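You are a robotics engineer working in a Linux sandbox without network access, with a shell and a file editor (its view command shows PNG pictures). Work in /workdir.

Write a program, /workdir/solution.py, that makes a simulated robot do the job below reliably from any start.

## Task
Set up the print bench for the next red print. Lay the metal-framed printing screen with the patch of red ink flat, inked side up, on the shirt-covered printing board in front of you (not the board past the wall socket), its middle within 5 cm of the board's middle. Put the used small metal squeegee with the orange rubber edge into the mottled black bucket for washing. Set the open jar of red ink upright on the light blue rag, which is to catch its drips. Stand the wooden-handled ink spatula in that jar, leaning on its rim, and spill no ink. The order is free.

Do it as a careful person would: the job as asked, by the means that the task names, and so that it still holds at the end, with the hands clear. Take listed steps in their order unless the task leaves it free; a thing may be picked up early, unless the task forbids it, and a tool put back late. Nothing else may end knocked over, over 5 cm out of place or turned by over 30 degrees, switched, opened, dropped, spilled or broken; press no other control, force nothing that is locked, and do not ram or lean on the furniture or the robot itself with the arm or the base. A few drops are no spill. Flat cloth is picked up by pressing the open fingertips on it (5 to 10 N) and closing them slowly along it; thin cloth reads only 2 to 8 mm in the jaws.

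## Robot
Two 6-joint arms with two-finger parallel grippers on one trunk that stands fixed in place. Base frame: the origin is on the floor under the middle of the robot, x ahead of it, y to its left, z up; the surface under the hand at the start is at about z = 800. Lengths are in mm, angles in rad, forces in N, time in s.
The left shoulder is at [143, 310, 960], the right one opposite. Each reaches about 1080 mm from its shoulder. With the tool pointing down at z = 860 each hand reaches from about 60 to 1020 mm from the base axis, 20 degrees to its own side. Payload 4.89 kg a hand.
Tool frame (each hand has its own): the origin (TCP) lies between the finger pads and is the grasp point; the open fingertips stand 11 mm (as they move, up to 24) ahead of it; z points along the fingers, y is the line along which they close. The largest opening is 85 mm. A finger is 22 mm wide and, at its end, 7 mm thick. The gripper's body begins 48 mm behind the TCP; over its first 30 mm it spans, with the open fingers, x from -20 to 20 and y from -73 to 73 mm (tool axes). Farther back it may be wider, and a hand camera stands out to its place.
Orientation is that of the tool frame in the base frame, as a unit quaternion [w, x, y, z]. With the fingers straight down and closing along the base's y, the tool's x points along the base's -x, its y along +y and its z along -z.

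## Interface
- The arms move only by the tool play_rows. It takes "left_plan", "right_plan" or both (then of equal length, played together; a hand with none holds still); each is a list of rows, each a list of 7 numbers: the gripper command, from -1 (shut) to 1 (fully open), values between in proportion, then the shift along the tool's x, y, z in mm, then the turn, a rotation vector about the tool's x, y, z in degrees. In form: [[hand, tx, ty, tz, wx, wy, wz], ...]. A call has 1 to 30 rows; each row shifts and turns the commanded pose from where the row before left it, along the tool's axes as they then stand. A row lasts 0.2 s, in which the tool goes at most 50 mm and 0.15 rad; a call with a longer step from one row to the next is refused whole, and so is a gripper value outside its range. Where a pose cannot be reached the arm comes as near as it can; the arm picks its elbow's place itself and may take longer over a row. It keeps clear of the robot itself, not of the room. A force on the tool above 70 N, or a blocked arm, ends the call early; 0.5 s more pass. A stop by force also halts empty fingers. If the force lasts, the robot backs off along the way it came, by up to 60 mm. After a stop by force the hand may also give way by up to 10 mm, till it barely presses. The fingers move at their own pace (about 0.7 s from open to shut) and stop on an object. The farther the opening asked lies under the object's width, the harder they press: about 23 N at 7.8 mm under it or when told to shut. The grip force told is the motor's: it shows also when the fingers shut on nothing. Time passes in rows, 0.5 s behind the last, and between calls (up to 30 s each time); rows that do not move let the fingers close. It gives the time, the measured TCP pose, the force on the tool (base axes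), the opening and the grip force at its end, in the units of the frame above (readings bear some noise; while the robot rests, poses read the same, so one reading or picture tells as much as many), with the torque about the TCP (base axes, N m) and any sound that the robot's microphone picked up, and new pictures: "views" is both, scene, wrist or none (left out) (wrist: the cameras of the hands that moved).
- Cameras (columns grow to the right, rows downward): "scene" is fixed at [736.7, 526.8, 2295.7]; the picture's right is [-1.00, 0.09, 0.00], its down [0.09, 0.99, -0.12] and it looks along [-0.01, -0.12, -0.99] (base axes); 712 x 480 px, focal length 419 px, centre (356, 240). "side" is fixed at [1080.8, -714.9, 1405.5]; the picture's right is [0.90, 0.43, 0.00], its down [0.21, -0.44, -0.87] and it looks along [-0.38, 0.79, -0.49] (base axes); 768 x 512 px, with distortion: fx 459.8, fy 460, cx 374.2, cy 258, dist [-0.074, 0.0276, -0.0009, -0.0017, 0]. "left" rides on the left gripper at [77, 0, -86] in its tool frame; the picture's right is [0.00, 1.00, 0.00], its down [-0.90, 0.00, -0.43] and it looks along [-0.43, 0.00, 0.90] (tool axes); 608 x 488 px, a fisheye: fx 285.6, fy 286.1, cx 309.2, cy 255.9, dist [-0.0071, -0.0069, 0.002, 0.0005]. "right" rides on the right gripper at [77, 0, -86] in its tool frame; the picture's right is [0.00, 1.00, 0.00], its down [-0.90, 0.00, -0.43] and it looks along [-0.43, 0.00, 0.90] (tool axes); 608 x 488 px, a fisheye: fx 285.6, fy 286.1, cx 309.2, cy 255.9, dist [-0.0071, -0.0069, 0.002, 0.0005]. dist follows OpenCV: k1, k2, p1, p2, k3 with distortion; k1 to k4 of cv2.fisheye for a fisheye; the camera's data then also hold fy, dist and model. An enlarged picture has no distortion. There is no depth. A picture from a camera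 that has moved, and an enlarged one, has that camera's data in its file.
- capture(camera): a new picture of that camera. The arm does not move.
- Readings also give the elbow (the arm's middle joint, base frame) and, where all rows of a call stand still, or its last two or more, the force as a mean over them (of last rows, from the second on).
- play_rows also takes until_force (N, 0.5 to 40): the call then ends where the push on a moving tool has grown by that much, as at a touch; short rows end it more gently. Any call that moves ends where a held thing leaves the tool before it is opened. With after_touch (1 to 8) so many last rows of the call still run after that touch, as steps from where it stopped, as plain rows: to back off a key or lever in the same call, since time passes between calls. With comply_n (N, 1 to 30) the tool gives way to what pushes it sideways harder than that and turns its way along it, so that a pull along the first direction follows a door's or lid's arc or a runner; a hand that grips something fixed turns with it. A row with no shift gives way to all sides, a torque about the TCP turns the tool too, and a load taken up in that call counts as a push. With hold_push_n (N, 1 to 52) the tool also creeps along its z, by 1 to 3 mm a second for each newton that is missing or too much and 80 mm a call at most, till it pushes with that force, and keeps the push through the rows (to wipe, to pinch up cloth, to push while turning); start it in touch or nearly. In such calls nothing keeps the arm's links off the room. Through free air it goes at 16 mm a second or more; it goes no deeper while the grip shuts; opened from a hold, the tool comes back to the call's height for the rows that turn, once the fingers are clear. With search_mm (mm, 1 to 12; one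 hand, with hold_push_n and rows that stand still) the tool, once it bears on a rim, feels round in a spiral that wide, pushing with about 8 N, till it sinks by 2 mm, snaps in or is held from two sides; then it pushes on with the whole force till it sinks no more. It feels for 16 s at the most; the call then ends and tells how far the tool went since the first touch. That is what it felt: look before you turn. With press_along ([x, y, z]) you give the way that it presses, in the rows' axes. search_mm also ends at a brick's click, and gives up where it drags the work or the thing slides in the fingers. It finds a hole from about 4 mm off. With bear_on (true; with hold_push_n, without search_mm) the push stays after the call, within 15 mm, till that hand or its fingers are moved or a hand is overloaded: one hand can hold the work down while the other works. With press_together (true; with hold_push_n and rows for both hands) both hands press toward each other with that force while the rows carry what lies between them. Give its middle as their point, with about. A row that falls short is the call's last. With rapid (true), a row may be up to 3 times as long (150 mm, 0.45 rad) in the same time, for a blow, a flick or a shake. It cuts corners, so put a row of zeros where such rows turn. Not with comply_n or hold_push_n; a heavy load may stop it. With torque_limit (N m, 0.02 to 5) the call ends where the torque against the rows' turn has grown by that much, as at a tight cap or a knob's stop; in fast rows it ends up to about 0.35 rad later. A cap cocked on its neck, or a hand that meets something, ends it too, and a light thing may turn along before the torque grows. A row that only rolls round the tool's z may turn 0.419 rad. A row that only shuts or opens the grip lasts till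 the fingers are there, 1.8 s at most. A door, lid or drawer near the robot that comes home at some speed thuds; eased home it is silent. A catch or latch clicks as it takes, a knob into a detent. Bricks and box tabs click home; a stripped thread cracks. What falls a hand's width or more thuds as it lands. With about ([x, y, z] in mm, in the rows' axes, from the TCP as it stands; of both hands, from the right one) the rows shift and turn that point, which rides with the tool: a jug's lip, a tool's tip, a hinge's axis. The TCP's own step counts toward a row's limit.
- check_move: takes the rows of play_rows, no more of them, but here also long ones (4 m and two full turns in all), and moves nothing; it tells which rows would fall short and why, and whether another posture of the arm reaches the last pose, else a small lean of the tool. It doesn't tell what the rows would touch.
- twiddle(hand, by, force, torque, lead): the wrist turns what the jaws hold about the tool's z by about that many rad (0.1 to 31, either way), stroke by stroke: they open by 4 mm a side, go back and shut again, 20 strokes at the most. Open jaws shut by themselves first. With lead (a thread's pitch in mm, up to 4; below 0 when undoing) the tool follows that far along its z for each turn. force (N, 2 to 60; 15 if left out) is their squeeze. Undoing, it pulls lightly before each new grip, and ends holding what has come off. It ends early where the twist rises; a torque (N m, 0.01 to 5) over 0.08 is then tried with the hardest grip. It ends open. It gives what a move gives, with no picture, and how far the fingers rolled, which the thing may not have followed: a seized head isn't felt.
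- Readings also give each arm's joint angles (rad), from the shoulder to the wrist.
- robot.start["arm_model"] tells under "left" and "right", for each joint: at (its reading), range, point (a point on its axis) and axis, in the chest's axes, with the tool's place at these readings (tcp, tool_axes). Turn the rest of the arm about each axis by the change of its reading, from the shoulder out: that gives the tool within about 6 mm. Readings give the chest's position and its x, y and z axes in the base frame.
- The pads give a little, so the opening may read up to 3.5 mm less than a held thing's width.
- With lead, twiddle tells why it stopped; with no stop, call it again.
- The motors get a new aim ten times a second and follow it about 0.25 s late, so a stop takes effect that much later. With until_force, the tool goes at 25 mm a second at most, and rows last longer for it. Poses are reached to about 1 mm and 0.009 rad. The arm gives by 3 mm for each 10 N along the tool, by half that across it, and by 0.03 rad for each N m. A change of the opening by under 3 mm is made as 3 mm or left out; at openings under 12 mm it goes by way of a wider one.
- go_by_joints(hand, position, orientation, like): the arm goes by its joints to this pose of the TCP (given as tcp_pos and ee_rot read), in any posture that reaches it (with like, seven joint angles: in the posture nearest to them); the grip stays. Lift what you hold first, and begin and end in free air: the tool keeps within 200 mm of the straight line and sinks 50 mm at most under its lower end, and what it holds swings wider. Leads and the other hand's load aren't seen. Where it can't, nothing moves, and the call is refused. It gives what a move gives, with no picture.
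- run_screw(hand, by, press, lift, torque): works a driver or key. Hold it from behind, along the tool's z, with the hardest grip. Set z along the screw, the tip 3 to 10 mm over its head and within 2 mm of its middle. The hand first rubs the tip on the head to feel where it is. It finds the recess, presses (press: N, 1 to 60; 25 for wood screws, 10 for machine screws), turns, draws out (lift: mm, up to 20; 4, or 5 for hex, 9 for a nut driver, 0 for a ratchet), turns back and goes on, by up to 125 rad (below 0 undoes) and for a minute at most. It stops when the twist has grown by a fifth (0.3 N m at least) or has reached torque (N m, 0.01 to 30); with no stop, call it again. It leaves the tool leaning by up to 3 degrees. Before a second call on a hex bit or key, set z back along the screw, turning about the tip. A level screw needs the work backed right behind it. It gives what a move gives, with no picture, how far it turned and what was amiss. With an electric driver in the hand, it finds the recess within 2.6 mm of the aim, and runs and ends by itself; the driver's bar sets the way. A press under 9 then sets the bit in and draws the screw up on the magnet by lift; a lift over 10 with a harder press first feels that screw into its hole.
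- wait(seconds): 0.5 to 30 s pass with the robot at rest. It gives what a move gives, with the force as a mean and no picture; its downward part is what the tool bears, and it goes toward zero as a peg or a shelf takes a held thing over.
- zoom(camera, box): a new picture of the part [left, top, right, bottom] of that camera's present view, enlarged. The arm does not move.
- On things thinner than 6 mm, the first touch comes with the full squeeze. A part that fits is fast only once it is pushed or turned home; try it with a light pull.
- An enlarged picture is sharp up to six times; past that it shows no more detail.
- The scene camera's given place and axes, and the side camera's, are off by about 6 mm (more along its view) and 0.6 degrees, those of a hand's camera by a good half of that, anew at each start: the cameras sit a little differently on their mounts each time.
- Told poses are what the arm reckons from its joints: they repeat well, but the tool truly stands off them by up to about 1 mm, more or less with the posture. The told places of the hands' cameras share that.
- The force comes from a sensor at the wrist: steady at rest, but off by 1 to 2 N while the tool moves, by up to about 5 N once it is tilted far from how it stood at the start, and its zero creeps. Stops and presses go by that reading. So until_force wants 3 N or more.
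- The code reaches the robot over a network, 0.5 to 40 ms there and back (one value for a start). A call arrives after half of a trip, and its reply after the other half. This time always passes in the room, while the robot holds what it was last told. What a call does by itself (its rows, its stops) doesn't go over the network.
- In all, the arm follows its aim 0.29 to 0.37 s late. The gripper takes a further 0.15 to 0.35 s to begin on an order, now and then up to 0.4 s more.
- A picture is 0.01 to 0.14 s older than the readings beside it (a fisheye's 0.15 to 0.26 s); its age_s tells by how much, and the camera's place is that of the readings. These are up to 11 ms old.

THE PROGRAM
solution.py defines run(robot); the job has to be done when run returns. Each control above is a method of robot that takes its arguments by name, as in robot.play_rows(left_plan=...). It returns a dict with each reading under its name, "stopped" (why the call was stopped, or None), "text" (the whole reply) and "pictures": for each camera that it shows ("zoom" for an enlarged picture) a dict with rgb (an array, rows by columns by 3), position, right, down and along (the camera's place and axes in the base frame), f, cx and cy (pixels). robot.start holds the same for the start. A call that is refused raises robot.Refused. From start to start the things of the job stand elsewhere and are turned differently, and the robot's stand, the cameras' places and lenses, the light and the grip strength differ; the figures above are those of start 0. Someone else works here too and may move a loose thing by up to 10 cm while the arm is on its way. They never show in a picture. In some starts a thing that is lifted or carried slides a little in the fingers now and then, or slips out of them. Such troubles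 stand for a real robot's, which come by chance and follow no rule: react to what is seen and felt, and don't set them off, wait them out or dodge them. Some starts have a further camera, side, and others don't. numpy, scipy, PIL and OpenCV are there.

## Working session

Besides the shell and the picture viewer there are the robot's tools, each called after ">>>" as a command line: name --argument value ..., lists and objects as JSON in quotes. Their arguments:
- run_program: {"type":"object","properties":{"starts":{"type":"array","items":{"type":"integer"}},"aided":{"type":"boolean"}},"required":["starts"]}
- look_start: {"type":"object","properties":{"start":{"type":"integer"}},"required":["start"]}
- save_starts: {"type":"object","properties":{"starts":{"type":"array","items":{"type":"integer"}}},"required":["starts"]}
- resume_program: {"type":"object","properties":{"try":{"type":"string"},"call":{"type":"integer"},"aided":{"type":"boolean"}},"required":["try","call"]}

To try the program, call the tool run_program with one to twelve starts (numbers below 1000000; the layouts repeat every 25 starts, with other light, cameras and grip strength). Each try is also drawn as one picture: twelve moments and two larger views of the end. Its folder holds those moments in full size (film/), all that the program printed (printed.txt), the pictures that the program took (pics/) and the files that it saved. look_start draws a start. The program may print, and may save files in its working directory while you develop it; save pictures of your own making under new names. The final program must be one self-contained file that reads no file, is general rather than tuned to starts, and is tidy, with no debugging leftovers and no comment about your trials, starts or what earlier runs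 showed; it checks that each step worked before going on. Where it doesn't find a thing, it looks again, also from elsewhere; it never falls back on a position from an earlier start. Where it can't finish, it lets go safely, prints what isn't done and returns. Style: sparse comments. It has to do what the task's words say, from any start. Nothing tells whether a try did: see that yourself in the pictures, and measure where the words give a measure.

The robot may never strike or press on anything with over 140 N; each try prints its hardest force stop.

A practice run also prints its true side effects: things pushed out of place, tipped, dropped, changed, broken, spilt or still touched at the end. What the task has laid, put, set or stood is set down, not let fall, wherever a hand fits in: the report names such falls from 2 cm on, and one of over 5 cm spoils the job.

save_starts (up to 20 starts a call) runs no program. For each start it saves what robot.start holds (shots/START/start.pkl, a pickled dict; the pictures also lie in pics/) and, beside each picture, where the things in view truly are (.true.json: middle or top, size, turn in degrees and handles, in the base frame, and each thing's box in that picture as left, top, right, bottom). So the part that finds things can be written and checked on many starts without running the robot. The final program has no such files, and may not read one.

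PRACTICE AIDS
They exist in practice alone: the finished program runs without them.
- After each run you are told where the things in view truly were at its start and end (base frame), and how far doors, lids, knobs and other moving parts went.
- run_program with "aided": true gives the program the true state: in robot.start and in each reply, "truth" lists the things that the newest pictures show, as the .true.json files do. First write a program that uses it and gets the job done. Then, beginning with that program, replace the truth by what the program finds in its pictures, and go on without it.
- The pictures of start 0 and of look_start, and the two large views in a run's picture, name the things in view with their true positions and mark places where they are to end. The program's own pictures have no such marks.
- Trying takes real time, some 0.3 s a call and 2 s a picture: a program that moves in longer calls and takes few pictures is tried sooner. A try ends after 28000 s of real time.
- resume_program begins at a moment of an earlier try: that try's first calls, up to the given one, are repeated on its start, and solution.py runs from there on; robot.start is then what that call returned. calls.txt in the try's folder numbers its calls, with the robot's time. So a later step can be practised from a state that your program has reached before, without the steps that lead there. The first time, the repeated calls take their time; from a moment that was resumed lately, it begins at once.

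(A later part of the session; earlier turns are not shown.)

```bash
cd /workdir && sed -n 1,420p src/jobs.py
```

```text
# ---------------------------------------------------------------- the job

BUCKET_RADIUS, BUCKET_RIM, BUCKET_FLOOR = 116.0, 961.0, 807.0
SHOULDER_SWEEP = 224.0
JAR_RADIUS, JAR_RIM, JAR_FLOOR, JAR_TAPER, JAR_LIFT = 54.0, 885.0, 804.0, 5.5, 45.0
PLATE_TOP, SQUEEGEE_CARRY = 818.0, 968.0
BAR_ACROSS, BAR_HEIGHT, BAR_PITCH, SCREEN_MASS_CENTRE = 210.0, 842.5, -30.0, -6.0


class Thing:
    """A thing of the job: the hand that looks at it, that hand's pose relative to it, and the forms it shows."""

    def __init__(self, name, hand, viewpoint, *forms):
        self.name, self.hand, self.viewpoint, self.forms = name, hand, viewpoint, forms


BOARD = Thing("the printing board", "left", pose((-250, 40, 1120), pitch=-15), SHIRT)
SCREEN = Thing("the screen", "left", pose((-150, -50, 1130), pitch=-10), INKED_MESH)
BUCKET = Thing("the bucket", "left", pose((70, 0, 1190)), BUCKET_MOUTH)
SQUEEGEE = Thing("the squeegee", "left", pose((0, -35, 1040), yaw=90), LYING_SQUEEGEE, STANDING_SQUEEGEE)
JAR = Thing("the jar", "right", pose((40, 0, 1050)), JAR_MOUTH)
RAG = Thing("the rag", "right", pose((40, 0, 1050)), BLUE_CLOTH)
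SPATULA = Thing("the spatula", "right", pose((70, 0, 1030)), FLAT_SPATULA, SPATULA_ON_EDGE)


class Bench:
    def __init__(self, robot):
        self.arms = Arms(robot)
        self.known = {}
        self.bucket_eased = False
        self.scene = self.view = self.board = self.corner = None

    # ---- finding things

    def survey(self):
        self.overview()
        self.board = Spot(*self.locate(BOARD)[:2])
        self.corner = Spot(self.board.x - 625, self.board.y + 908)
        self.arms.parking["left"] = pose((450, self.board.y + 560, 1220))
        screen = self.best(SCREEN, self.scene, self.areas(SCREEN)[0])
        if screen.score >= 1:
            self.known[SCREEN] = screen

    def overview(self):
        self.arms.park(*MOUNT)
        self.scene = self.arms.picture("scene")

    def on_bare_bench(self, x, y):
        bare = (x > self.corner.x + 5) & (y < self.corner.y - 25)
        if SCREEN in self.known:
            bare &= (abs(x - self.known[SCREEN].x) > 325) | (abs(y - self.known[SCREEN].y) > 235)
        return bare

    def best(self, thing, view, area):
        allowed = None if thing in (BOARD, SCREEN) else self.on_bare_bench
        return ranked([form.best(view, area, allowed) for form in thing.forms])[0]

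    def areas(self, thing):
        """Where to look for a thing: first where it belongs, then on the whole bench within reach."""
        if thing is BOARD:
            return [(700, 1200, -450, 500)]
        x, y = self.board[:2]
        if thing is SCREEN:
            return [(x - 150, x + 100, y - 150, self.corner.y - 150)]
        low, high = (y + 50, self.corner.y) if thing.hand == "left" else (y - 550, y + 300)
        return [(self.corner.x, x - 320, low, high), (self.corner.x, x - 100, low - 200, high)]

    def viewpoint(self, hand, offset, spot):
        tool = shifted(offset, spot.at())
        if self.corner:
            tool[1] = min(tool[1], self.corner.y - 110)
        return within_reach(hand, tool, SHORTEST_REACH + 100)

    def guesses(self, thing):
        """Likely places: where it last was, then from the pictures at hand, then from new ones."""
        if thing in self.known:
            yield self.known.pop(thing)
            self.overview()
        for area in self.areas(thing):
            spots = ranked([self.best(thing, view, area) for view in (self.scene, self.view) if view])
            yield from (spot for spot in spots if spot.score > 0.7)
            for y in np.linspace(area[2] + 150, area[3] - 200, 3):
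                tool = self.viewpoint(thing.hand, pose((0, 0, 1150)), Spot((area[0] + area[1]) / 2, y))
                spot = self.best(thing, self.arms.look(thing.hand, tool), area)
                if spot.score > 0.8:
                    yield spot

    def see(self, thing, guess):
        """Looks from above a guessed place, and follows the thing till it is seen from close by."""
        for _ in range(3):
            self.view = self.arms.look(thing.hand, self.viewpoint(thing.hand, thing.viewpoint, guess))
            spot = self.best(thing, self.view, around(guess, 170))
            if spot.gap(guess) < 50 and spot.score >= 1:
                self.known[thing] = spot
                note('SEE', thing.name[4:], spot)
                return spot
            note('MISS', thing.name[4:], guess, spot)
            if spot.gap(guess) < 20 or spot.score < 0.7:
                break
            guess = spot
        return None

    def locate(self, thing):
        for guess in self.guesses(thing):
            spot = self.see(thing, guess)
            if spot:
                return spot
        raise Trouble(thing.name + " was not found")

    def hover(self, thing, spot, above):
        """Waits at the pose above(spot), where a last look has to show the thing unmoved."""
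        for _ in range(4):
            seen = self.best(thing, self.arms.look(thing.hand, above(spot)), around(spot, 130))
            note('last', seen)
            if seen.score > 0.7 and seen.gap(spot) < 13 and abs(wrap(seen.yaw - spot.yaw)) < 10:
                return spot
            if seen.score >= 1:
                self.known[thing] = seen
            spot = seen if seen.score >= 1 and seen.gap(spot) < 25 else self.locate(thing)
        raise Trouble(thing.name + " is not seen steadily")

    def clearance(self, hand, path):
        """The least room that the arm has from the bucket and the side wall along a path."""
        room = np.inf
        bucket = self.known.get(BUCKET)
        for tool in [path[0]] + [tool for a, b in zip(path, path[1:]) for tool in between(a, b, 5)]:
            for a, b, radius in links(hand, tool)[0]:
                points = np.linspace(a, b, 16)
                room = min(room, self.corner.y - points[:, 1].max() - radius)
                if bucket:
                    beside = np.hypot(*(points[:, :2] - bucket[:2]).T) - BUCKET_RADIUS
                    gaps = np.hypot(np.maximum(beside, 0), np.maximum(points[:, 2] - BUCKET_RIM, 0))
                    room = min(room, gaps.min() - radius)
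        return room

    def roomiest(self, hand, paths):
        """The first of the paths that leaves the arm enough room, or else the one that leaves most."""
        path = max(paths, key=lambda path: min(self.clearance(hand, path), 18))
        if self.clearance(hand, path) < 0:
            raise Trouble(f"there is no room for the {hand} hand")
        return path

    def drag(self, path):
        """Presses the shut fingertips on a thing where the path begins and takes it along."""
        arms = self.arms
        arms.opening["left"] = 0.0
        arms.travel("left", shifted(path[0], 30 * UP))
        arms.go("left", shifted(path[0], 9 * UP), step=15)
        if arms.lower(18, "left"):
            sunk = (arms.pose("left") - path[0])[2] * UP
            if abs(sunk[2]) < 7:
                arms.move("left", rest=3, hold_push_n=11)
                arms.move("left", *[shifted(tool, sunk) for tool in path[1:]], step=10, rest=1, hold_push_n=11)
        arms.move("left", shifted(arms.pose("left"), 45 * UP), step=20)

    # ---- squeegee

    def free_shoulder(self):
        """A bucket that the left shoulder would brush on its way to the squeegee is eased a little off."""
        bucket = self.known[BUCKET]
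        outward = (bucket.at() - MOUNT["left"]) * (1, 1, 0)
        short = SHOULDER_SWEEP + BUCKET_RADIUS + 12 - np.linalg.norm(outward)
        if short > 0 and not self.bucket_eased:
            self.bucket_eased = True
            start = pose(bucket.at(z=BUCKET_FLOOR + FINGERTIP) + (30, 0, 0))
            self.drag([start, shifted(start, min(short + 3, 37) * outward / np.linalg.norm(outward))])
            self.locate(BUCKET)

    def find_squeegee(self):
        self.arms.opening["left"] = 85.0
        squeegee = self.locate(SQUEEGEE)
        corner = CORNER.best(self.view, around(self.corner, 30))
        if corner.score > 1.5:
            self.corner = corner
        note('corner', corner)
        return squeegee

    def slide_squeegee(self, squeegee, stops, swing):
        """Drags the squeegee's middle through the stops while turning it by swing degrees."""
        route = np.array([squeegee.at(), *stops])
        lengths = np.cumsum([0, *np.linalg.norm(np.diff(route, axis=0), axis=1)])
        shares = lengths / lengths[-1]
        tips = [point + 4 * heading(squeegee.yaw + 90 + swing * share) + PLATE_TOP * UP
                for point, share in zip(route, shares)]
        yaws = (90, 125, 55, 160, 20)
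        upright = [[backed(pose(tip, yaw + 1.15 * swing * (share - 0.5)), FINGERTIP) for tip, share in zip(tips, shares)]
                   for yaw in yaws]
        leaning = [[backed(pose_of(tip, turn(heading(way), 15) @ axes(pose(tip, yaw)), yaw), FINGERTIP + 2)
                    for tip in (tips[0], tips[0] + route[1] - route[0])]
                   for way in range(0, 360, 45) for yaw in yaws]
        path = self.roomiest("left", upright + leaning)
        note('drag', path, self.clearance("left", path))
        self.drag(path)
        self.known[SQUEEGEE] = Spot(*(squeegee.at() + (path[-1] - path[0])[:3])[:2])

    def bring_to_edge(self):
        """The squeegee is too wide for the jaws, so one end is brought over the bench's edge."""
        for _ in range(9):
            squeegee = self.find_squeegee()
            lane = self.corner.y - 92
            swing = wrap(-squeegee.yaw, 180)
            inland = squeegee.x - self.corner.x
            middle = np.array([self.corner.x + 100, lane - 15, 0])
            if squeegee.form is STANDING_SQUEEGEE or abs(swing) < 12 and abs(squeegee.y - lane) < 15 and 16 < inland < 27:
                return squeegee
            if abs(swing) < 20:
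                self.slide_squeegee(squeegee, [np.array([self.corner.x + 21, lane, 0])], swing)
            elif squeegee.y > lane:
                self.slide_squeegee(squeegee, [middle + (80, 0, 0)], 0)
            elif np.linalg.norm(middle - squeegee.at()) < 1.6 * abs(swing):
                self.slide_squeegee(squeegee, [middle + (85, 0, 0), middle], swing)
            else:
                self.slide_squeegee(squeegee, [middle], swing)
        raise Trouble("the squeegee could not be brought to the edge")

    def pick_from_edge(self, squeegee):
        """Ends with the squeegee on end and low, but with the fingertips higher than it would stand."""
        arms = self.arms
        upper_tip = squeegee.at(across=4, z=PLATE_TOP) - 22 * heading(wrap(squeegee.yaw, 180))
        grasp = backed(pose(upper_tip, 90, roll=60), 22)
        grasp = shifted(grasp, 16 * axes(grasp)[:, 1])
        edge, lane = self.corner.x, grasp[1]
        outside = pose((edge + 10, lane, 930), 90, roll=30)
        arms.opening["left"] = 60.0
        arms.go("left", outside, backed(grasp, 45), step=30)
        if arms.move("left", grasp, step=9, until_force=7):
            arms.grip(0, "left")
            if arms.holds("left", 12, 45):
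                if arms.move("left", shifted(grasp, 65 * UP), step=12):
                    arms.move("left", pose((edge + 70, lane, 932), 90, roll=37),
                              pose((edge + 145, lane - 40, SQUEEGEE_CARRY), 90), step=36)
                return
        arms.grip(60, "left")
        arms.move("left", backed(arms.pose("left"), 45), outside, step=20)

    def pick_from_above(self, squeegee):
        arms = self.arms
        grasps = [[pose(squeegee.at(12, z=893), 90 + wrap(squeegee.yaw - 90, 180) + flip)] for flip in (0, -180)]
        grasp, = self.roomiest("left", grasps)
        arms.opening["left"] = 44.0
        arms.travel("left", backed(grasp, 50))
        if arms.move("left", grasp, step=8, until_force=3):
            arms.grip(0, "left")
        arms.move("left", shifted(grasp, (SQUEEGEE_CARRY - grasp[2]) * UP), step=20)

    def stand_in_bucket(self):
        arms = self.arms
        bucket, here = self.known[BUCKET], arms.pose("left")
        way = (bucket.at() - here[:3]) * (1, 1, 0)
        beside = shifted(here, way * max(0, 1 - 205 / np.linalg.norm(way)))
        path = [beside, shifted(beside, 122 * UP)]
        for _ in range(3):
            if not arms.move("left", *path, pose(bucket.at(z=1105), 90), step=36, rest=2):
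                return
            seen = self.best(BUCKET, arms.picture("left"), around(bucket, 130))
            note('bucket', seen, arms.width('left'))
            if seen.score < 0.7:
                raise Trouble("the bucket is no longer there")
            path, moved, bucket = [], seen.gap(bucket), seen
            self.known[BUCKET] = bucket
            if moved < 25:
                break
        if arms.holds("left", 12, 28) and arms.move("left", pose(bucket.at(z=945), 90), step=32):
            arms.lower(70, "left", force=3)
        arms.grip(arms.width("left") + 10, "left")
        arms.move("left", shifted(arms.pose("left"), 60 * UP), step=12)

    def squeegee_done(self):
        self.arms.park("right")
        self.arms.opening["left"] = 85.0
        bucket = self.locate(BUCKET)
        x, y = np.mgrid[-88:89:2, -88:89:2]
        mouth = np.stack([bucket.x + x, bucket.y + y, np.full(x.shape, BUCKET_RIM)], -1)[np.hypot(x, y) < 88]
        rubber = self.view.sample(mouth[None], COLOURS.index("warm")) > 0
        note('rubber', rubber.sum())
        return rubber.sum() >= 15

    def squeegee_step(self):
        arms = self.arms
        self.free_shoulder()
        squeegee = self.bring_to_edge()
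        if squeegee.form is STANDING_SQUEEGEE:
            self.pick_from_above(squeegee)
        else:
            self.pick_from_edge(squeegee)
        if arms.holds("left", 12, 28):
            self.stand_in_bucket()
        x, y = arms.pose("left")[:2]
        self.known[SQUEEGEE] = Spot(max(x, self.corner.x + 40), y)

    # ---- jar

    def jar_grasp(self, spot):
        return pose(spot.at(z=JAR_RIM - 5) - (0, JAR_RADIUS - 0.5, 0), roll=-JAR_TAPER)

    def jar_done(self):
        self.arms.park("left")
        self.arms.opening["right"] = 85.0
        rag = self.locate(RAG)
        jar = self.best(JAR, self.view, around(rag, 40))
        note('jar on rag', jar)
        if jar.score >= 1:
            self.known[JAR] = jar
        return jar.score >= 1 and jar.gap(rag) < 35

    def jar_step(self):
        """The jar is pinched by its wall, and lifted by more than it could slide in the fingers."""
        arms = self.arms
        rag, jar = self.known[RAG], self.locate(JAR)
        arms.opening["right"] = 32.0
        grasp = self.jar_grasp(self.hover(JAR, jar, lambda jar: backed(self.jar_grasp(jar), 60)))
        arms.go("right", backed(grasp, 40), step=15)
        if arms.move("right", grasp, step=8, until_force=5):
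            arms.grip(0, "right")
            if arms.holds("right", 1.2, 12):
                if arms.move("right", shifted(grasp, JAR_LIFT * UP), step=9):
                    arms.move("right", shifted(self.jar_grasp(rag), JAR_LIFT * UP), step=20)
                self.known[JAR] = Spot(*(arms.pose("right")[:2] + (0, JAR_RADIUS)))
                if arms.holds("right", 1.2, 12):
                    arms.lower(JAR_LIFT + 8, "right")
            arms.grip(24, "right")
        arms.move("right", backed(arms.pose("right"), 60), step=15)

    # ---- screen

    def screen_goal(self):
        # A little short of the middle, so that the frame's pins clear the hinge block.
        return Spot(self.board.x - 14, self.board.y)

    def bar_grasp(self, screen, along, side, lift=0.0):
        return pose(screen.at(along, side * BAR_ACROSS, BAR_HEIGHT + lift), screen.yaw, BAR_PITCH)

    def take_bars(self, screen, grasps):
        arms = self.arms
        before = self.best(SCREEN, arms.picture("scene"), around(screen, 50))
        for hand, grasp in grasps.items():
            arms.opening[hand] = 62.0
            arms.travel(hand, shifted(grasp, 38 * UP))
        after = self.best(SCREEN, arms.picture("scene"), around(screen, 125))
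        note('screen?', screen, before, after)
        if after.score >= 1 and after.gap(before) > 15:
            return False
        if arms.play({hand: [grasp] for hand, grasp in grasps.items()}, step=8, until_force=7):
            arms.grip(0, *grasps)
        return all(arms.holds(hand, 25, 35) for hand in grasps)

    def leave_bars(self, *hands):
        arms = self.arms
        holding = [hand for hand in hands if arms.holds(hand, 25, 40)]
        for _ in range(3):
            heights = {hand: arms.pose(hand)[2] - BAR_HEIGHT for hand in holding}
            if max(heights.values(), default=0) < 6:
                break
            arms.play({hand: [shifted(arms.pose(hand), (2 - heights[hand]) * UP)] for hand in holding},
                      step=4, until_force=18)
        note('bars', [(arms.pose(hand), arms.width(hand)) for hand in hands])
        arms.grip(58, *hands)
        arms.play({hand: [shifted(arms.pose(hand), 45 * UP)] for hand in hands}, step=20)

    def slide_screen(self, screen):
        """One hand raises the near side and draws the screen along its battens, into the other's reach."""
        arms = self.arms
        goal = Spot(self.screen_goal().x, self.board.y + 225)
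        along = SCREEN_MASS_CENTRE - 15

        def raised(spot):
            tool = self.bar_grasp(spot, along, -1, 22)
            return pose_of(tool[:3], turn(heading(spot.yaw), -2.9) @ axes(tool), spot.yaw)

        if self.take_bars(screen, {"left": self.bar_grasp(screen, along, -1)}):
            if arms.move("left", raised(screen), step=7) and arms.move("left", raised(goal), step=25):
                arms.move("left", self.bar_grasp(goal, along, -1, 10), step=6)
            bar = arms.pose("left")
            self.known[SCREEN] = Spot(bar[0] - along, bar[1] + BAR_ACROSS)
        self.leave_bars("left")

    def carry_screen(self, screen):
        """Both hands carry the screen, on a line through its centre of mass."""
        arms, goal = self.arms, self.screen_goal()

        def grasps(spot, skew, lift=0.0):
            return {"left": self.bar_grasp(spot, SCREEN_MASS_CENTRE + skew, 1, lift),
                    "right": self.bar_grasp(spot, SCREEN_MASS_CENTRE - skew, -1, lift)}

        def stretch(skew):
            return max(reach_of(hand, tool) for spot in (screen, goal) for hand, tool in grasps(spot, skew).items())

        skew = min(range(0, 150, 5), key=lambda skew: max(stretch(skew), LONGEST_REACH - 20))
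        note('skew', skew, stretch(skew))
        if self.take_bars(screen, grasps(screen, skew)):
            if arms.play({hand: [tool] for hand, tool in grasps(screen, skew, 23).items()}, step=7):
                arms.play({hand: [tool] for hand, tool in grasps(goal, skew, 23).items()}, step=22, rest=1)
            self.known[SCREEN] = Spot(*(arms.pose("left") + arms.pose("right"))[:2] / 2)
        self.leave_bars("left", "right")

    def screen_done(self):
        self.arms.park("right")
        self.arms.opening["left"] = 85.0
        screen = self.locate(SCREEN)
        return screen.gap(self.screen_goal()) < 20 and abs(screen.yaw) < 8

    def screen_step(self):
        screen = self.known[SCREEN]
        if screen.y > self.board.y + 245:
            self.slide_screen(screen)
        else:
            self.carry_screen(screen)

    # ---- spatula

    def spatula_done(self):
        self.arms.park("left")
        self.arms.opening["right"] = 85.0
        jar = self.locate(JAR)
        handle = HANDLE_ON_RIM.best(self.view, around(jar, 0))
        note('leaning', handle)
        return handle.score >= 1
```

```bash
cd /workdir && sed -n '421,$p' src/jobs.py
```

```text
    def dip_path(self, spatula, grasp, yaw):
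        """The blade goes in steeply and stops short of the far wall, with the handle just off the rim."""
        tip = spatula.at(103, z=BENCH + 3)
        rotation = turn(UP, yaw) @ turn((0, 1, 0), 50) @ turn(UP, -grasp[3])
        return [swung(grasp, tip, rotation, self.known[JAR].at(z=z) + 21 * heading(yaw), yaw)
                for z in (JAR_RIM + 35, JAR_FLOOR + 30)]

    def spatula_plan(self, spatula):
        """A grasp and a way into the jar, best from the near side, so that only the blade passes over the ink."""
        azimuth = azimuth_of("right", spatula.at(-55))
        yaw = azimuth + np.clip(wrap(spatula.yaw - azimuth), -165, 165)
        for dip_yaw in (90, 45, 0, -45, -90):
            for pitch in (0, 10, -10, 20, -17, -24):
                tips = spatula.at(-55, z=BENCH + 2.5 + 11 * abs(np.sin(np.radians(pitch))))
                grasp = backed(pose(tips, yaw, pitch), FINGERTIP)
                path = self.dip_path(spatula, grasp, dip_yaw)
                if (all(SHORTEST_REACH < reach_of("right", tool) < LONGEST_REACH - 10 for tool in (grasp, *path))
                        and min(self.clearance("right", path), self.clearance("right", [grasp])) > 10):
                    return grasp, dip_yaw
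        raise Trouble("the spatula cannot be taken to the jar from where it lies")

    def pick_spatula(self, grasp):
        arms = self.arms
        arms.go("right", backed(grasp, 25), step=20)
        if arms.move("right", grasp, step=6, until_force=5):
            arms.grip(0, "right")
            if arms.holds("right", 11, 27):
                return True
            arms.grip(48, "right")
        arms.move("right", backed(arms.pose("right"), 60), step=20)
        return False

    def dip_spatula(self, spatula, grasp, dip_yaw):
        arms, jar = self.arms, self.known[JAR]
        beside = within_reach("right", pose(jar.at(20, -135, 950), 0, grasp[4]))
        path = [shifted(grasp, 20 * UP), beside]
        if spatula.y > beside[1] - 30 or abs(grasp[3]) > 45:
            path.insert(1, shifted(grasp, (beside[2] - grasp[2]) * UP))
        if not arms.move("right", *path, step=30, rest=2):
            return
        seen = self.best(JAR, arms.picture("right"), around(jar, 130))
        note('jar', seen, arms.width('right'), grasp, dip_yaw)
        if (seen.score < 0.7 or seen.gap(jar) > 20) and not self.see(JAR, jar):
            raise Trouble("the jar is no longer there")
        if arms.holds("right", 11, 27) and arms.move("right", *self.dip_path(spatula, grasp, dip_yaw), step=22):
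            arms.lower(40, "right", force=3)
        note('dipped', arms.pose('right') - self.dip_path(spatula, grasp, dip_yaw)[1], arms.width('right'))
        arms.grip(42, "right")
        arms.move("right", backed(arms.pose("right"), 50), step=12)

    def spatula_step(self):
        spatula = self.locate(SPATULA)
        self.arms.opening["right"] = 48.0
        spatula = self.hover(SPATULA, spatula, lambda spatula: backed(self.spatula_plan(spatula)[0], 85))
        grasp, dip_yaw = self.spatula_plan(spatula)
        if self.pick_spatula(grasp):
            self.dip_spatula(spatula, grasp, dip_yaw)
            self.known[SPATULA] = Spot(*self.arms.pose("right")[:2])

    # ---- the whole

    def let_go(self):
        """Sets down what a hand still holds and draws both hands up."""
        arms = self.arms
        for hand in MOUNT:
            if arms.holds(hand, 1.2, 45):
                arms.lower(arms.pose(hand)[2] - BENCH - 20, hand)
                arms.grip(arms.width(hand) + 20, hand)
        for hand in MOUNT:
            if arms.pose(hand)[2] < CRUISE - 5:
                arms.move(hand, backed(arms.pose(hand), 50), step=20)

    def work(self, done, step, tries):
        for remaining in range(tries, -1, -1):
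            try:
                if done():
                    return True
                if remaining:
                    step()
            except (Trouble, self.arms.robot.Refused) as trouble:
                print("Trouble:", trouble)
                note('TROUBLE', trouble)
                self.let_go()
        return False


def run(robot):
    bench = Bench(robot)
    jobs = [("the squeegee is not in the bucket", bench.squeegee_done, bench.squeegee_step, 5),
            ("the jar is not on the rag", bench.jar_done, bench.jar_step, 8),
            ("the screen is not on the board", bench.screen_done, bench.screen_step, 10),
            ("the spatula is not in the jar", bench.spatula_done, bench.spatula_step, 6)]
    if bench.work(lambda: bench.board, bench.survey, 2):
        jobs = [job for job in jobs if not bench.work(*job[1:])]
    bench.arms.park(*MOUNT)
    print("Not done: " + "; ".join(job[0] for job in jobs) if jobs else "The bench is set up.")
```

```bash
cd /workdir && for d in runs/024_start*; do echo "== $d"; cat $d/notes.txt | cut -c1-170 | grep -v '^corner' | grep -n -E 'DROP|MISS|TROUBLE|STOP|short|up$|edge$' | head -40; done
```

```text
== runs/024_start16
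6:STOP left [480,882,842,90,0,-0] 0.0 left hand): the force on the tool changed by as much as was asked; the
9:STOP left [530,850,842,69,0,0] 0.0 left hand): the force on the tool changed by as much as was asked; the
12:STOP left [452,853,842,88,-0,0] 0.0 left hand): the force on the tool changed by as much as was asked; the
15:DROP squeegee [474,437,977,90,-0,0] -> [466,441,814] -14.0 tilt 4 [798,829]
22:STOP right [500,56,880,0,-0,-6] 5.5 (right hand): the force on the tool changed by as much as was asked; t
38:STOP right [498,48,938,91,50,-0] 22.0 (right hand): the force on the tool changed by as much as was asked; t
== runs/024_start17
6:STOP left [369,752,842,129,-0,0] 0.0 left hand): the force on the tool changed by as much as was asked; the
9:STOP left [409,852,842,91,-0,0] 0.0 left hand): the force on the tool changed by as much as was asked; the
12:STOP left [338,860,842,92,0,0] 0.0 left hand): the force on the tool changed by as much as was asked; the
14:DROP squeegee [459,661,1030,90,0,0] -> [390,692,810] -10.0 tilt 4 [794,825]
17:MISS squeegee (458,661,0|0.00) (399,691,-9|1.41)
20:STOP left [400,700,842,84,-0,0] 0.0 left hand): the force on the tool changed by as much as was asked; the
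23:STOP left [333,850,842,101,0,0] 0.0 left hand): the force on the tool changed by as much as was asked; the
25:DROP squeegee [378,852,932,90,0,37] -> [383,863,856] 4.0 tilt 76 [799,913]
28:MISS squeegee (377,853,0|0.00) (403,864,98|0.99)up
29:SEE squeegee (402,864,96|1.05)up
30:DROP squeegee [401,876,968,96,0,0] -> [399,902,855] -9.0 tilt 90 [800,910]
33:MISS squeegee (400,876,0|0.00) (401,893,-52|0.64)up
34:MISS squeegee (459,370,-169|0.83)up (520,377,35|0.92)up
35:MISS squeegee (520,377,35|0.92)up (447,369,165|0.94)up
36:MISS squeegee (447,369,165|0.94)up (517,375,32|0.91)up
37:MISS squeegee (577,728,91|0.73)up (527,844,-179|0.71)up
38:MISS squeegee (527,844,-179|0.71)up (512,884,-178|0.71)up
39:MISS squeegee (512,884,-178|0.71)up (496,896,177|0.60)up
40:MISS squeegee (391,389,130|0.90)up (478,365,6|0.93)up
41:MISS squeegee (478,365,6|0.93)up (427,377,145|0.79)up
42:MISS squeegee (427,377,145|0.79)up (508,372,16|0.89)up
43:MISS squeegee (357,488,-117|0.83)up (375,422,-69|0.72)up
44:MISS squeegee (375,422,-69|0.72)up (453,366,-14|0.93)up
45:MISS squeegee (453,366,-14|0.93)up (517,377,30|0.88)up
46:MISS squeegee (380,500,-122|0.92)up (362,434,-76|0.71)up
47:MISS squeegee (362,434,-76|0.71)up (440,369,-22|0.90)up
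48:MISS squeegee (440,369,-22|0.90)up (519,376,31|0.89)up
49:MISS squeegee (519,376,31|0.89)up (443,370,166|0.95)up
50:MISS squeegee (443,370,166|0.95)up (503,372,18|0.87)up
51:MISS squeegee (503,372,18|0.87)up (439,371,161|0.93)up
52:MISS squeegee (459,370,-169|0.83)up (520,376,34|0.93)up
53:MISS squeegee (520,376,34|0.93)up (442,371,165|0.95)up
54:MISS squeegee (442,371,165|0.95)up (504,373,17|0.86)up
55:MISS squeegee (341,278,87|0.84)up (474,453,-110|0.53)up
56:MISS squeegee (341,642,88|0.85)up (363,454,-98|0.98)up
57:MISS squeegee (363,454,-98|0.98)up (406,388,-47|0.81)up
58:MISS squeegee (406,388,-47|0.81)up (408,389,132|0.95)up
59:MISS squeegee (373,504,-137|0.97)up (368,425,121|0.68)up
60:TROUBLE the squeegee was not found
63:MISS squeegee (459,370,-169|0.83)up (517,375,31|0.92)up
== runs/024_start18
6:STOP left [413,737,842,81,0,-0] 0.0 left hand): the force on the tool changed by as much as was asked; the
8:DROP squeegee [504,759,969,90,-0,0] -> [507,834,855] -18.0 tilt 90 [800,910]
11:MISS squeegee (504,759,0|0.00) (513,855,-94|1.05)up
12:SEE squeegee (510,831,84|1.30)up
13:DROP squeegee [511,773,968,84,-0,0] -> [513,879,855] -16.0 tilt 90 [800,910]
16:MISS squeegee (511,774,0|0.00) (518,879,-94|0.90)up
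17:SEE squeegee (516,875,87|1.20)up
18:DROP squeegee [514,530,1097,89,-0,0] -> [514,732,855] -19.0 tilt 90 [800,910]
21:MISS squeegee (516,663,0|0.00) (518,724,85|0.92)up
22:SEE squeegee (518,729,85|1.26)up
24:STOP left [518,434,897,90,-0,0] 16.0 left hand): the force on the tool changed by as much as was asked; the
31:STOP right [500,104,881,0,-0,-6] 3.2 (right hand): the force on the tool changed by as much as was asked; t
36:STOP left [949,368,864,1,-30,3] 0.0 left hand): the held thing left the tool; the commanded pose is now th
38:MISS screen (970,578,0|0.00) (975,657,-1|1.83)
53:MISS spatula (413,-152,-1|1.51) (484,-140,-0|1.45)
56:STOP right [473,-54,902,-0,-10,0] 0.0 right hand): the held thing left the tool; the commanded pose is now t
59:MISS spatula (473,-54,0|0.00) (503,-111,-8|1.51)
63:STOP right [498,90,956,90,40,-0] 22.0 (right hand): the force on the tool changed by as much as was asked; t
67:MISS spatula (497,122,0|0.00) (509,-2,85|0.80)
68:MISS spatula (509,-2,85|0.80) (505,24,90|0.88)
69:MISS spatula (505,24,90|0.88) (505,15,93|0.81)
70:MISS spatula (504,20,93|0.81) (505,14,90|0.79)
71:MISS spatula (487,83,8|0.78)edge (510,6,83|0.84)
72:MISS spatula (510,6,83|0.84) (502,26,93|0.89)
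73:MISS spatula (502,26,93|0.89) (506,14,90|0.83)
74:MISS spatula (515,59,83|0.81) (502,13,94|0.85)
75:MISS spatula (502,13,94|0.85) (503,25,92|0.85)
76:MISS spatula (513,27,85|0.94) (504,15,91|0.83)
77:MISS spatula (514,-7,80|0.81) (502,26,93|0.92)
78:MISS spatula (502,26,93|0.92) (507,14,89|0.82)
79:MISS spatula (862,315,-179|0.91) (751,314,-178|0.70)
80:MISS spatula (751,314,-178|0.70) (597,167,97|0.77)edge
81:MISS spatula (597,167,97|0.77)edge (493,-9,99|0.87)
82:MISS spatula (691,-150,90|0.85) (640,-129,-0|0.77)
83:MISS spatula (640,-129,-0|0.77) (646,-133,1|0.81)
84:MISS spatula (500,27,94|0.84) (509,18,85|0.84)
85:MISS spatula (507,0,87|0.86) (503,26,92|0.89)
86:MISS spatula (503,26,92|0.89) (506,14,90|0.82)
87:TROUBLE the spatula was not found
90:MISS spatula (512,-7,80|0.80) (502,26,93|0.92)
== runs/024_start20
6:STOP left [390,708,842,123,-0,-0] 0.0 left hand): the force on the tool changed by as much as was asked; the
9:STOP left [357,889,842,90,-0,-0] 0.0 left hand): the force on the tool changed by as much as was asked; the
11:DROP squeegee [403,702,969,90,-0,-0] -> [483,609,810] 98.0 tilt 176 [794,825]
14:MISS squeegee (403,702,0|0.00) (487,608,-81|1.49)
17:STOP left [497,608,842,124,-9,-12] 0.0 left hand): the force on the tool changed by as much as was asked; the
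20:STOP left [361,879,842,43,-0,0] 0.0 left hand): the force on the tool changed by as much as was asked; the
23:STOP left [350,888,842,87,-0,-0] 0.0 left hand): the force on the tool changed by as much as was asked; the
26:STOP left [284,903,842,90,-0,0] 0.0 left hand): the force on the tool changed by as much as was asked; the
29:STOP left [416,426,918,90,-0,-0] 15.9 (left hand): the force on the tool changed by as much as was asked; th
36:STOP right [399,108,882,0,-0,-6] 4.1 (right hand): the force on the tool changed by as much as was asked; t
44:short right [857,102,877,0,-30,0] [857,105,880,0,-30,0] None
46:STOP left [852,299,848,0,-31,0] 30.0 right [853,-121,848,0,-30,-0] 30.0 right hand): the force on the tool changed by as much as was asked; th
49:short left [453,650,1223,-1,0,0] [450,649,1220,0,0,0] None
54:DROP  spatula [416,27,950,0,0,0] -> [452,8,827] -1.0 tilt 11 [800,855]
66:TROUBLE the spatula is not seen steadily
78:TROUBLE the spatula is not seen steadily
90:TROUBLE the spatula is not seen steadily
102:TROUBLE the spatula is not seen steadily
114:TROUBLE the spatula is not seen steadily
117:short right [434,-429,1222,0,0,-0] [430,-430,1220,0,0,0] None
== runs/024_start21
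6:STOP left [498,912,842,90,0,-0] 0.0 left hand): the force on the tool changed by as much as was asked; the
9:STOP left [493,886,842,109,-0,0] 0.0 left hand): the force on the tool changed by as much as was asked; the
12:STOP left [417,883,842,93,0,0] 0.0 left hand): the force on the tool changed by as much as was asked; the
15:STOP left [334,899,842,89,-0,-0] 0.0 left hand): the force on the tool changed by as much as was asked; the
17:DROP squeegee [329,898,905,90,0,48] -> [351,899,848] -175.0 tilt 50 [796,901]
18:DROP squeegee [344,834,904,90,0,48] -> [384,849,843] -155.0 tilt 40 [796,890]
21:MISS squeegee (346,834,0|0.00) (397,846,-154|1.68)
24:STOP left [401,843,842,105,-0,-0] 0.0 left hand): the force on the tool changed by as much as was asked; the
27:STOP left [411,883,842,89,0,-0] 0.0 left hand): the force on the tool changed by as much as was asked; the
30:STOP left [334,898,842,87,-0,0] 0.0 left hand): the force on the tool changed by as much as was asked; the
32:DROP squeegee [328,898,905,90,0,48] -> [348,906,849] -174.0 tilt 52 [797,902]
34:TROUBLE the bucket is no longer there
37:MISS squeegee (329,902,179|1.47) (471,934,179|0.83)up
38:MISS squeegee (471,934,179|0.83)up (591,775,87|0.72)up
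39:MISS squeegee (591,775,87|0.72)up (441,626,-178|0.76)
42:STOP left [438,618,842,91,0,0] 0.0 left hand): the force on the tool changed by as much as was asked; the
45:STOP left [333,889,842,72,0,0] 0.0 left hand): the force on the tool changed by as much as was asked; the
48:STOP left [400,881,842,89,-0,0] 0.0 left hand): the force on the tool changed by as much as was asked; the
51:STOP left [334,898,842,87,-0,0] 0.0 left hand): the force on the tool changed by as much as was asked; the
54:STOP left [460,383,913,90,0,-0] 16.0 (left hand): the force on the tool changed by as much as was asked; th
61:STOP right [464,-213,925,0,0,-5] 0.0 right hand): the held thing left the tool; the commanded pose is now t
64:MISS jar (464,-159,0|0.00) (467,-217,0|1.91)
67:STOP right [451,111,884,-0,0,-6] 2.9 (right hand): the force on the tool changed by as much as was asked; t
82:DROP  spatula [415,-27,916,0,-10,0] -> [445,-74,808] 21.0 tilt 0 [800,816]
85:MISS spatula (415,-27,0|0.00) (446,-71,21|1.50)
90:MISS spatula (446,-70,22|1.51) (455,-163,19|1.51)
93:STOP right [433,-80,896,9,-10,0] 0.0 right hand): the held thing left the tool; the commanded pose is now t
96:MISS spatula (433,-80,0|0.00) (471,-121,8|1.48)
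99:DROP  spatula [470,33,950,0,-10,0] -> [521,23,828] 0.0 tilt 11 [800,856]
102:MISS spatula (469,33,0|0.00) (522,26,1|1.21)
112:TROUBLE the spatula is not seen steadily
124:TROUBLE the spatula is not seen steadily
== runs/024_start23
6:STOP left [496,838,842,75,0,-0] 0.0 left hand): the force on the tool changed by as much as was asked; the
9:STOP left [455,900,842,82,-0,0] 0.0 left hand): the force on the tool changed by as much as was asked; the
11:DROP squeegee [501,773,969,90,-0,-0] -> [420,653,810] 77.0 tilt 4 [794,825]
14:MISS squeegee (501,773,0|0.00) (420,659,79|1.33)
17:STOP left [414,663,842,134,0,0] 0.0 left hand): the force on the tool changed by as much as was asked; the
20:STOP left [439,904,842,96,-0,-0] 0.0 left hand): the force on the tool changed by as much as was asked; the
22:DROP squeegee [458,896,950,90,0,18] -> [408,950,810] 2.0 tilt 4 [794,825]
25:MISS squeegee (458,896,0|0.00) (410,953,2|1.19)
28:STOP left [408,951,844,90,-15,-0] 0.0 left hand): the force on the tool changed by as much as was asked; the
31:STOP left [376,920,842,99,0,0] 0.0 left hand): the force on the tool changed by as much as was asked; the
34:STOP left [374,920,842,99,-0,-0] 0.0 left hand): the force on the tool changed by as much as was asked; the
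37:STOP left [371,924,842,99,0,0] 0.0 left hand): the force on the tool changed by as much as was asked; the
39:DROP squeegee [496,871,968,90,0,0] -> [487,895,855] -15.0 tilt 90 [800,910]
42:SEE squeegee (487,895,89|1.14)up
43:STOP left [519,498,1101,90,0,0] 0.0 (left hand): the held thing left the tool; the commanded pose is now t
46:MISS squeegee (519,498,0|0.00) (569,640,8|0.81)
49:STOP left [569,642,842,131,-0,-0] 0.0 left hand): the force on the tool changed by as much as was asked; the
52:STOP left [381,913,842,81,0,-0] 0.0 left hand): the force on the tool changed by as much as was asked; the
55:STOP left [519,415,921,90,-0,0] 15.9 (left hand): the force on the tool changed by as much as was asked; th
62:STOP right [475,0,925,-0,0,-5] 0.0 right hand): the held thing left the tool; the commanded pose is now t
65:MISS jar (475,54,0|0.00) (461,-3,0|2.11)
68:STOP right [500,104,881,0,-0,-6] 3.0 (right hand): the force on the tool changed by as much as was asked; t
83:DROP  spatula [373,-132,859,-0,-10,0] -> [412,-158,808] -10.0 tilt 0 [800,816]
88:DROP  spatula [482,-18,927,-2,-10,0] -> [539,32,808] -23.0 tilt 179 [799,817]
91:MISS spatula (483,-18,0|0.00) (540,29,-23|1.42)
94:short right [482,57,862,-24,-10,-2] [481,55,853,-24,-10,0] None
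95:short right [482,56,862,-24,-10,-2] [481,55,853,-24,-10,0] None
96:TROUBLE the right hand did not get where it was sent
101:short right [482,57,862,-24,-10,-2] [481,56,853,-24,-10,0] None
102:short right [482,56,862,-24,-10,-2] [481,56,853,-24,-10,0] None
103:TROUBLE the right hand did not get where it was sent
108:short right [482,56,861,-24,-10,-2] [482,55,853,-24,-10,0] None
109:short right [481,54,844,-24,-10,1] [482,55,853,-24,-10,0] None
110:TROUBLE the right hand did not get where it was sent
115:STOP right [483,54,925,-24,-17,-0] 0.0 right hand): the held thing left the tool; the commanded pose is now t
== runs/024_start24
6:STOP left [519,753,842,40,-0,0] 0.0 left hand): the force on the tool changed by as much as was asked; the
9:STOP left [404,824,842,92,-0,0] 0.0 left hand): the force on the tool changed by as much as was asked; the
12:STOP left [333,851,842,87,-0,-0] 0.0 left hand): the force on the tool changed by as much as was asked; the
14:DROP squeegee [399,837,944,90,0,25] -> [374,787,810] -166.0 tilt 4 [794,825]
17:MISS squeegee (399,836,0|0.00) (379,785,-166|1.58)
20:STOP left [380,780,842,98,-0,-0] 0.0 left hand): the force on the tool changed by as much as was asked; the
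23:STOP left [328,852,842,90,-0,-0] 0.0 left hand): the force on the tool changed by as much as was asked; the
26:STOP left [481,836,842,75,0,0] 0.0 left hand): the force on the tool changed by as much as was asked; the
29:STOP left [406,834,842,89,0,-0] 0.0 left hand): the force on the tool changed by as much as was asked; the
32:STOP left [480,338,930,90,0,-0] 16.0 (left hand): the force on the tool changed by as much as was asked; th
39:STOP right [452,57,880,-0,-0,-6] 6.0 (right hand): the force on the tool changed by as much as was asked; t
54:DROP  spatula [329,-180,858,0,0,0] -> [363,-201,808] 1.0 tilt 0 [800,816]
61:MISS spatula (367,-200,1|1.54) (436,-130,1|1.48)
65:DROP  spatula [472,-14,964,12,6,0] -> [521,-11,829] -2.0 tilt 12 [800,859]
71:MISS spatula (526,-8,-4|1.03) (523,-11,-0|0.96)
72:MISS spatula (522,-8,-5|0.96) (523,-11,-0|0.96)
73:MISS spatula (528,8,8|0.85) (522,-12,-1|0.99)
74:MISS spatula (522,-12,-1|0.99) (522,-10,-0|0.96)
75:MISS spatula (530,-4,-0|1.11) (523,-11,-1|0.97)
76:MISS spatula (529,-18,-6|1.12) (523,-8,-4|0.98)
77:MISS spatula (523,-8,-4|0.98) (524,-11,-1|0.96)
78:MISS spatula (807,-208,3|0.84) (845,-256,104|0.52)
79:MISS spatula (541,-0,4|0.90) (522,-9,-6|0.95)
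80:MISS spatula (522,-9,-6|0.95) (523,-11,0|0.96)
81:MISS spatula (542,-21,-8|0.86) (522,-8,-4|0.96)
82:MISS spatula (522,-8,-4|0.96) (523,-10,-0|0.97)
83:TROUBLE the spatula was not found
86:MISS spatula (528,-18,-7|1.20) (522,-8,-5|0.97)
87:MISS spatula (527,8,8|0.85) (523,-11,-1|0.98)
88:MISS spatula (530,-4,-0|1.10) (523,-11,-0|0.96)
89:MISS spatula (554,-19,-5|0.84) (521,-8,-4|0.93)
90:MISS spatula (521,-8,-4|0.93) (523,-11,-0|0.98)
91:MISS spatula (523,-10,-0|0.98) (523,-10,-1|0.97)
92:MISS spatula (807,-208,3|0.84) (847,-257,103|0.52)
93:MISS spatula (523,-0,5|1.04) (522,-11,-1|0.97)
94:MISS spatula (542,-20,-8|0.87) (522,-8,-4|0.96)
95:MISS spatula (522,-8,-4|0.96) (522,-10,-0|0.97)
96:TROUBLE the spatula was not found
99:MISS spatula (529,-19,-7|1.18) (523,-8,-4|0.98)
100:MISS spatula (528,8,7|0.85) (523,-12,-2|0.98)
== runs/024_start9
6:STOP left [580,765,842,132,0,-0] 0.0 left hand): the force on the tool changed by as much as was asked; the
9:STOP left [459,907,842,99,0,0] 0.0 left hand): the force on the tool changed by as much as was asked; the
12:STOP left [492,459,914,90,-0,-0] 15.9 (left hand): the force on the tool changed by as much as was asked; th
19:STOP right [498,105,900,-0,-0,-6] 4.9 (right hand): the force on the tool changed by as much as was asked; t
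24:STOP left [947,330,865,1,-30,4] 0.0 left hand): the held thing left the tool; the commanded pose is now th
26:MISS screen (968,540,0|0.00) (973,611,-0|1.90)
41:MISS spatula (410,-153,-0|1.56) (458,-213,-1|1.45)
45:DROP  spatula [505,51,993,36,10,-0] -> [542,91,809] 48.0 tilt 180 [801,817]
52:STOP right [493,94,951,90,40,-0] 21.9 (right hand): the force on the tool changed by as much as was asked; t
```

```bash
cd /workdir && ls runs/024_start18 runs/024_start18/film && sed -n 50,70p runs/024_start18/notes.txt | cut -c1-200; cat runs/024_start18/printed.txt; echo; sed -n 36,60p runs/024_start9/notes.txt | cut -c1-200
```

```text
runs/024_start18:
calls.txt
film
film.png
notes.txt
pics
printed.txt
solution.py

runs/024_start18/film:
00_0s.png
01_35s.png
02_68s.png
03_105s.png
04_153s.png
05_195s.png
06_237s.png
07_334s.png
08_427s.png
09_534s.png
10_632s.png
11_717s.png
bars [1027,292,846,0,-30,-0] 30.0 [885,-128,845,0,-30,-0] 30.0
SEE screen (963,80,0|1.84)
SEE jar (498,154,0|2.02)
leaning (494,154,-130|0.16)
SEE spatula (413,-152,-1|1.51)
last (421,-152,0|1.36)
SEE jar (498,154,0|2.09)
leaning (494,155,-133|0.23)
MISS spatula (413,-152,-1|1.51) (484,-140,-0|1.45)
SEE spatula (482,-139,-1|1.49)
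last (490,-139,-0|1.26)
STOP right [473,-54,902,-0,-10,0] 0.0 right hand): the held thing left the tool; the commanded pose is now t
SEE jar (498,154,0|2.04)
leaning (495,154,-133|0.20)
MISS spatula (473,-54,0|0.00) (503,-111,-8|1.51)
SEE spatula (503,-109,-9|1.54)
last (510,-110,-8|1.40)
jar (495,157,0|1.67) 22.0 [444,-100,828,-9,-10,0] 90
STOP right [498,90,956,90,40,-0] 22.0 (right hand): the force on the tool changed by as much as was asked; t
dipped [-0,-0,-18,0,-0,-0] 22.0
SEE jar (497,154,0|1.88)
Trouble: the spatula was not found
Trouble: the spatula was not found
Trouble: the spatula was not found
Not done: the spatula is not in the jar

bars [1020,294,850,-0,-31,-0] 30.0 [889,-126,847,-0,-31,-1] 30.0
SEE screen (957,79,-0|1.78)
SEE jar (492,157,0|2.15)
leaning (488,158,-133|0.22)
SEE spatula (410,-153,-0|1.56)
last (416,-153,-0|1.33)
SEE jar (492,157,0|2.16)
leaning (489,157,-133|0.22)
MISS spatula (410,-153,-0|1.56) (458,-213,-1|1.45)
SEE spatula (458,-210,-1|1.48)
last (464,-212,-0|1.36)
jar (495,158,0|1.75) 21.9 [399,-209,828,-1,-10,0] 90
DROP  spatula [505,51,993,36,10,-0] -> [542,91,809] 48.0 tilt 180 [801,817]
dipped [13,-43,19,-54,-30,0] 0.0
SEE jar (492,157,0|2.07)
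leaning (487,159,-139|0.25)
SEE spatula (540,92,48|1.51)
last (545,92,48|1.29)
jar (495,158,0|1.74) 21.9 [500,48,828,48,-10,0] 90
STOP right [493,94,951,90,40,-0] 21.9 (right hand): the force on the tool changed by as much as was asked; t
dipped [0,1,-24,0,-0,-0] 21.9
SEE jar (492,157,0|1.96)
leaning (492,154,84|1.82)
```

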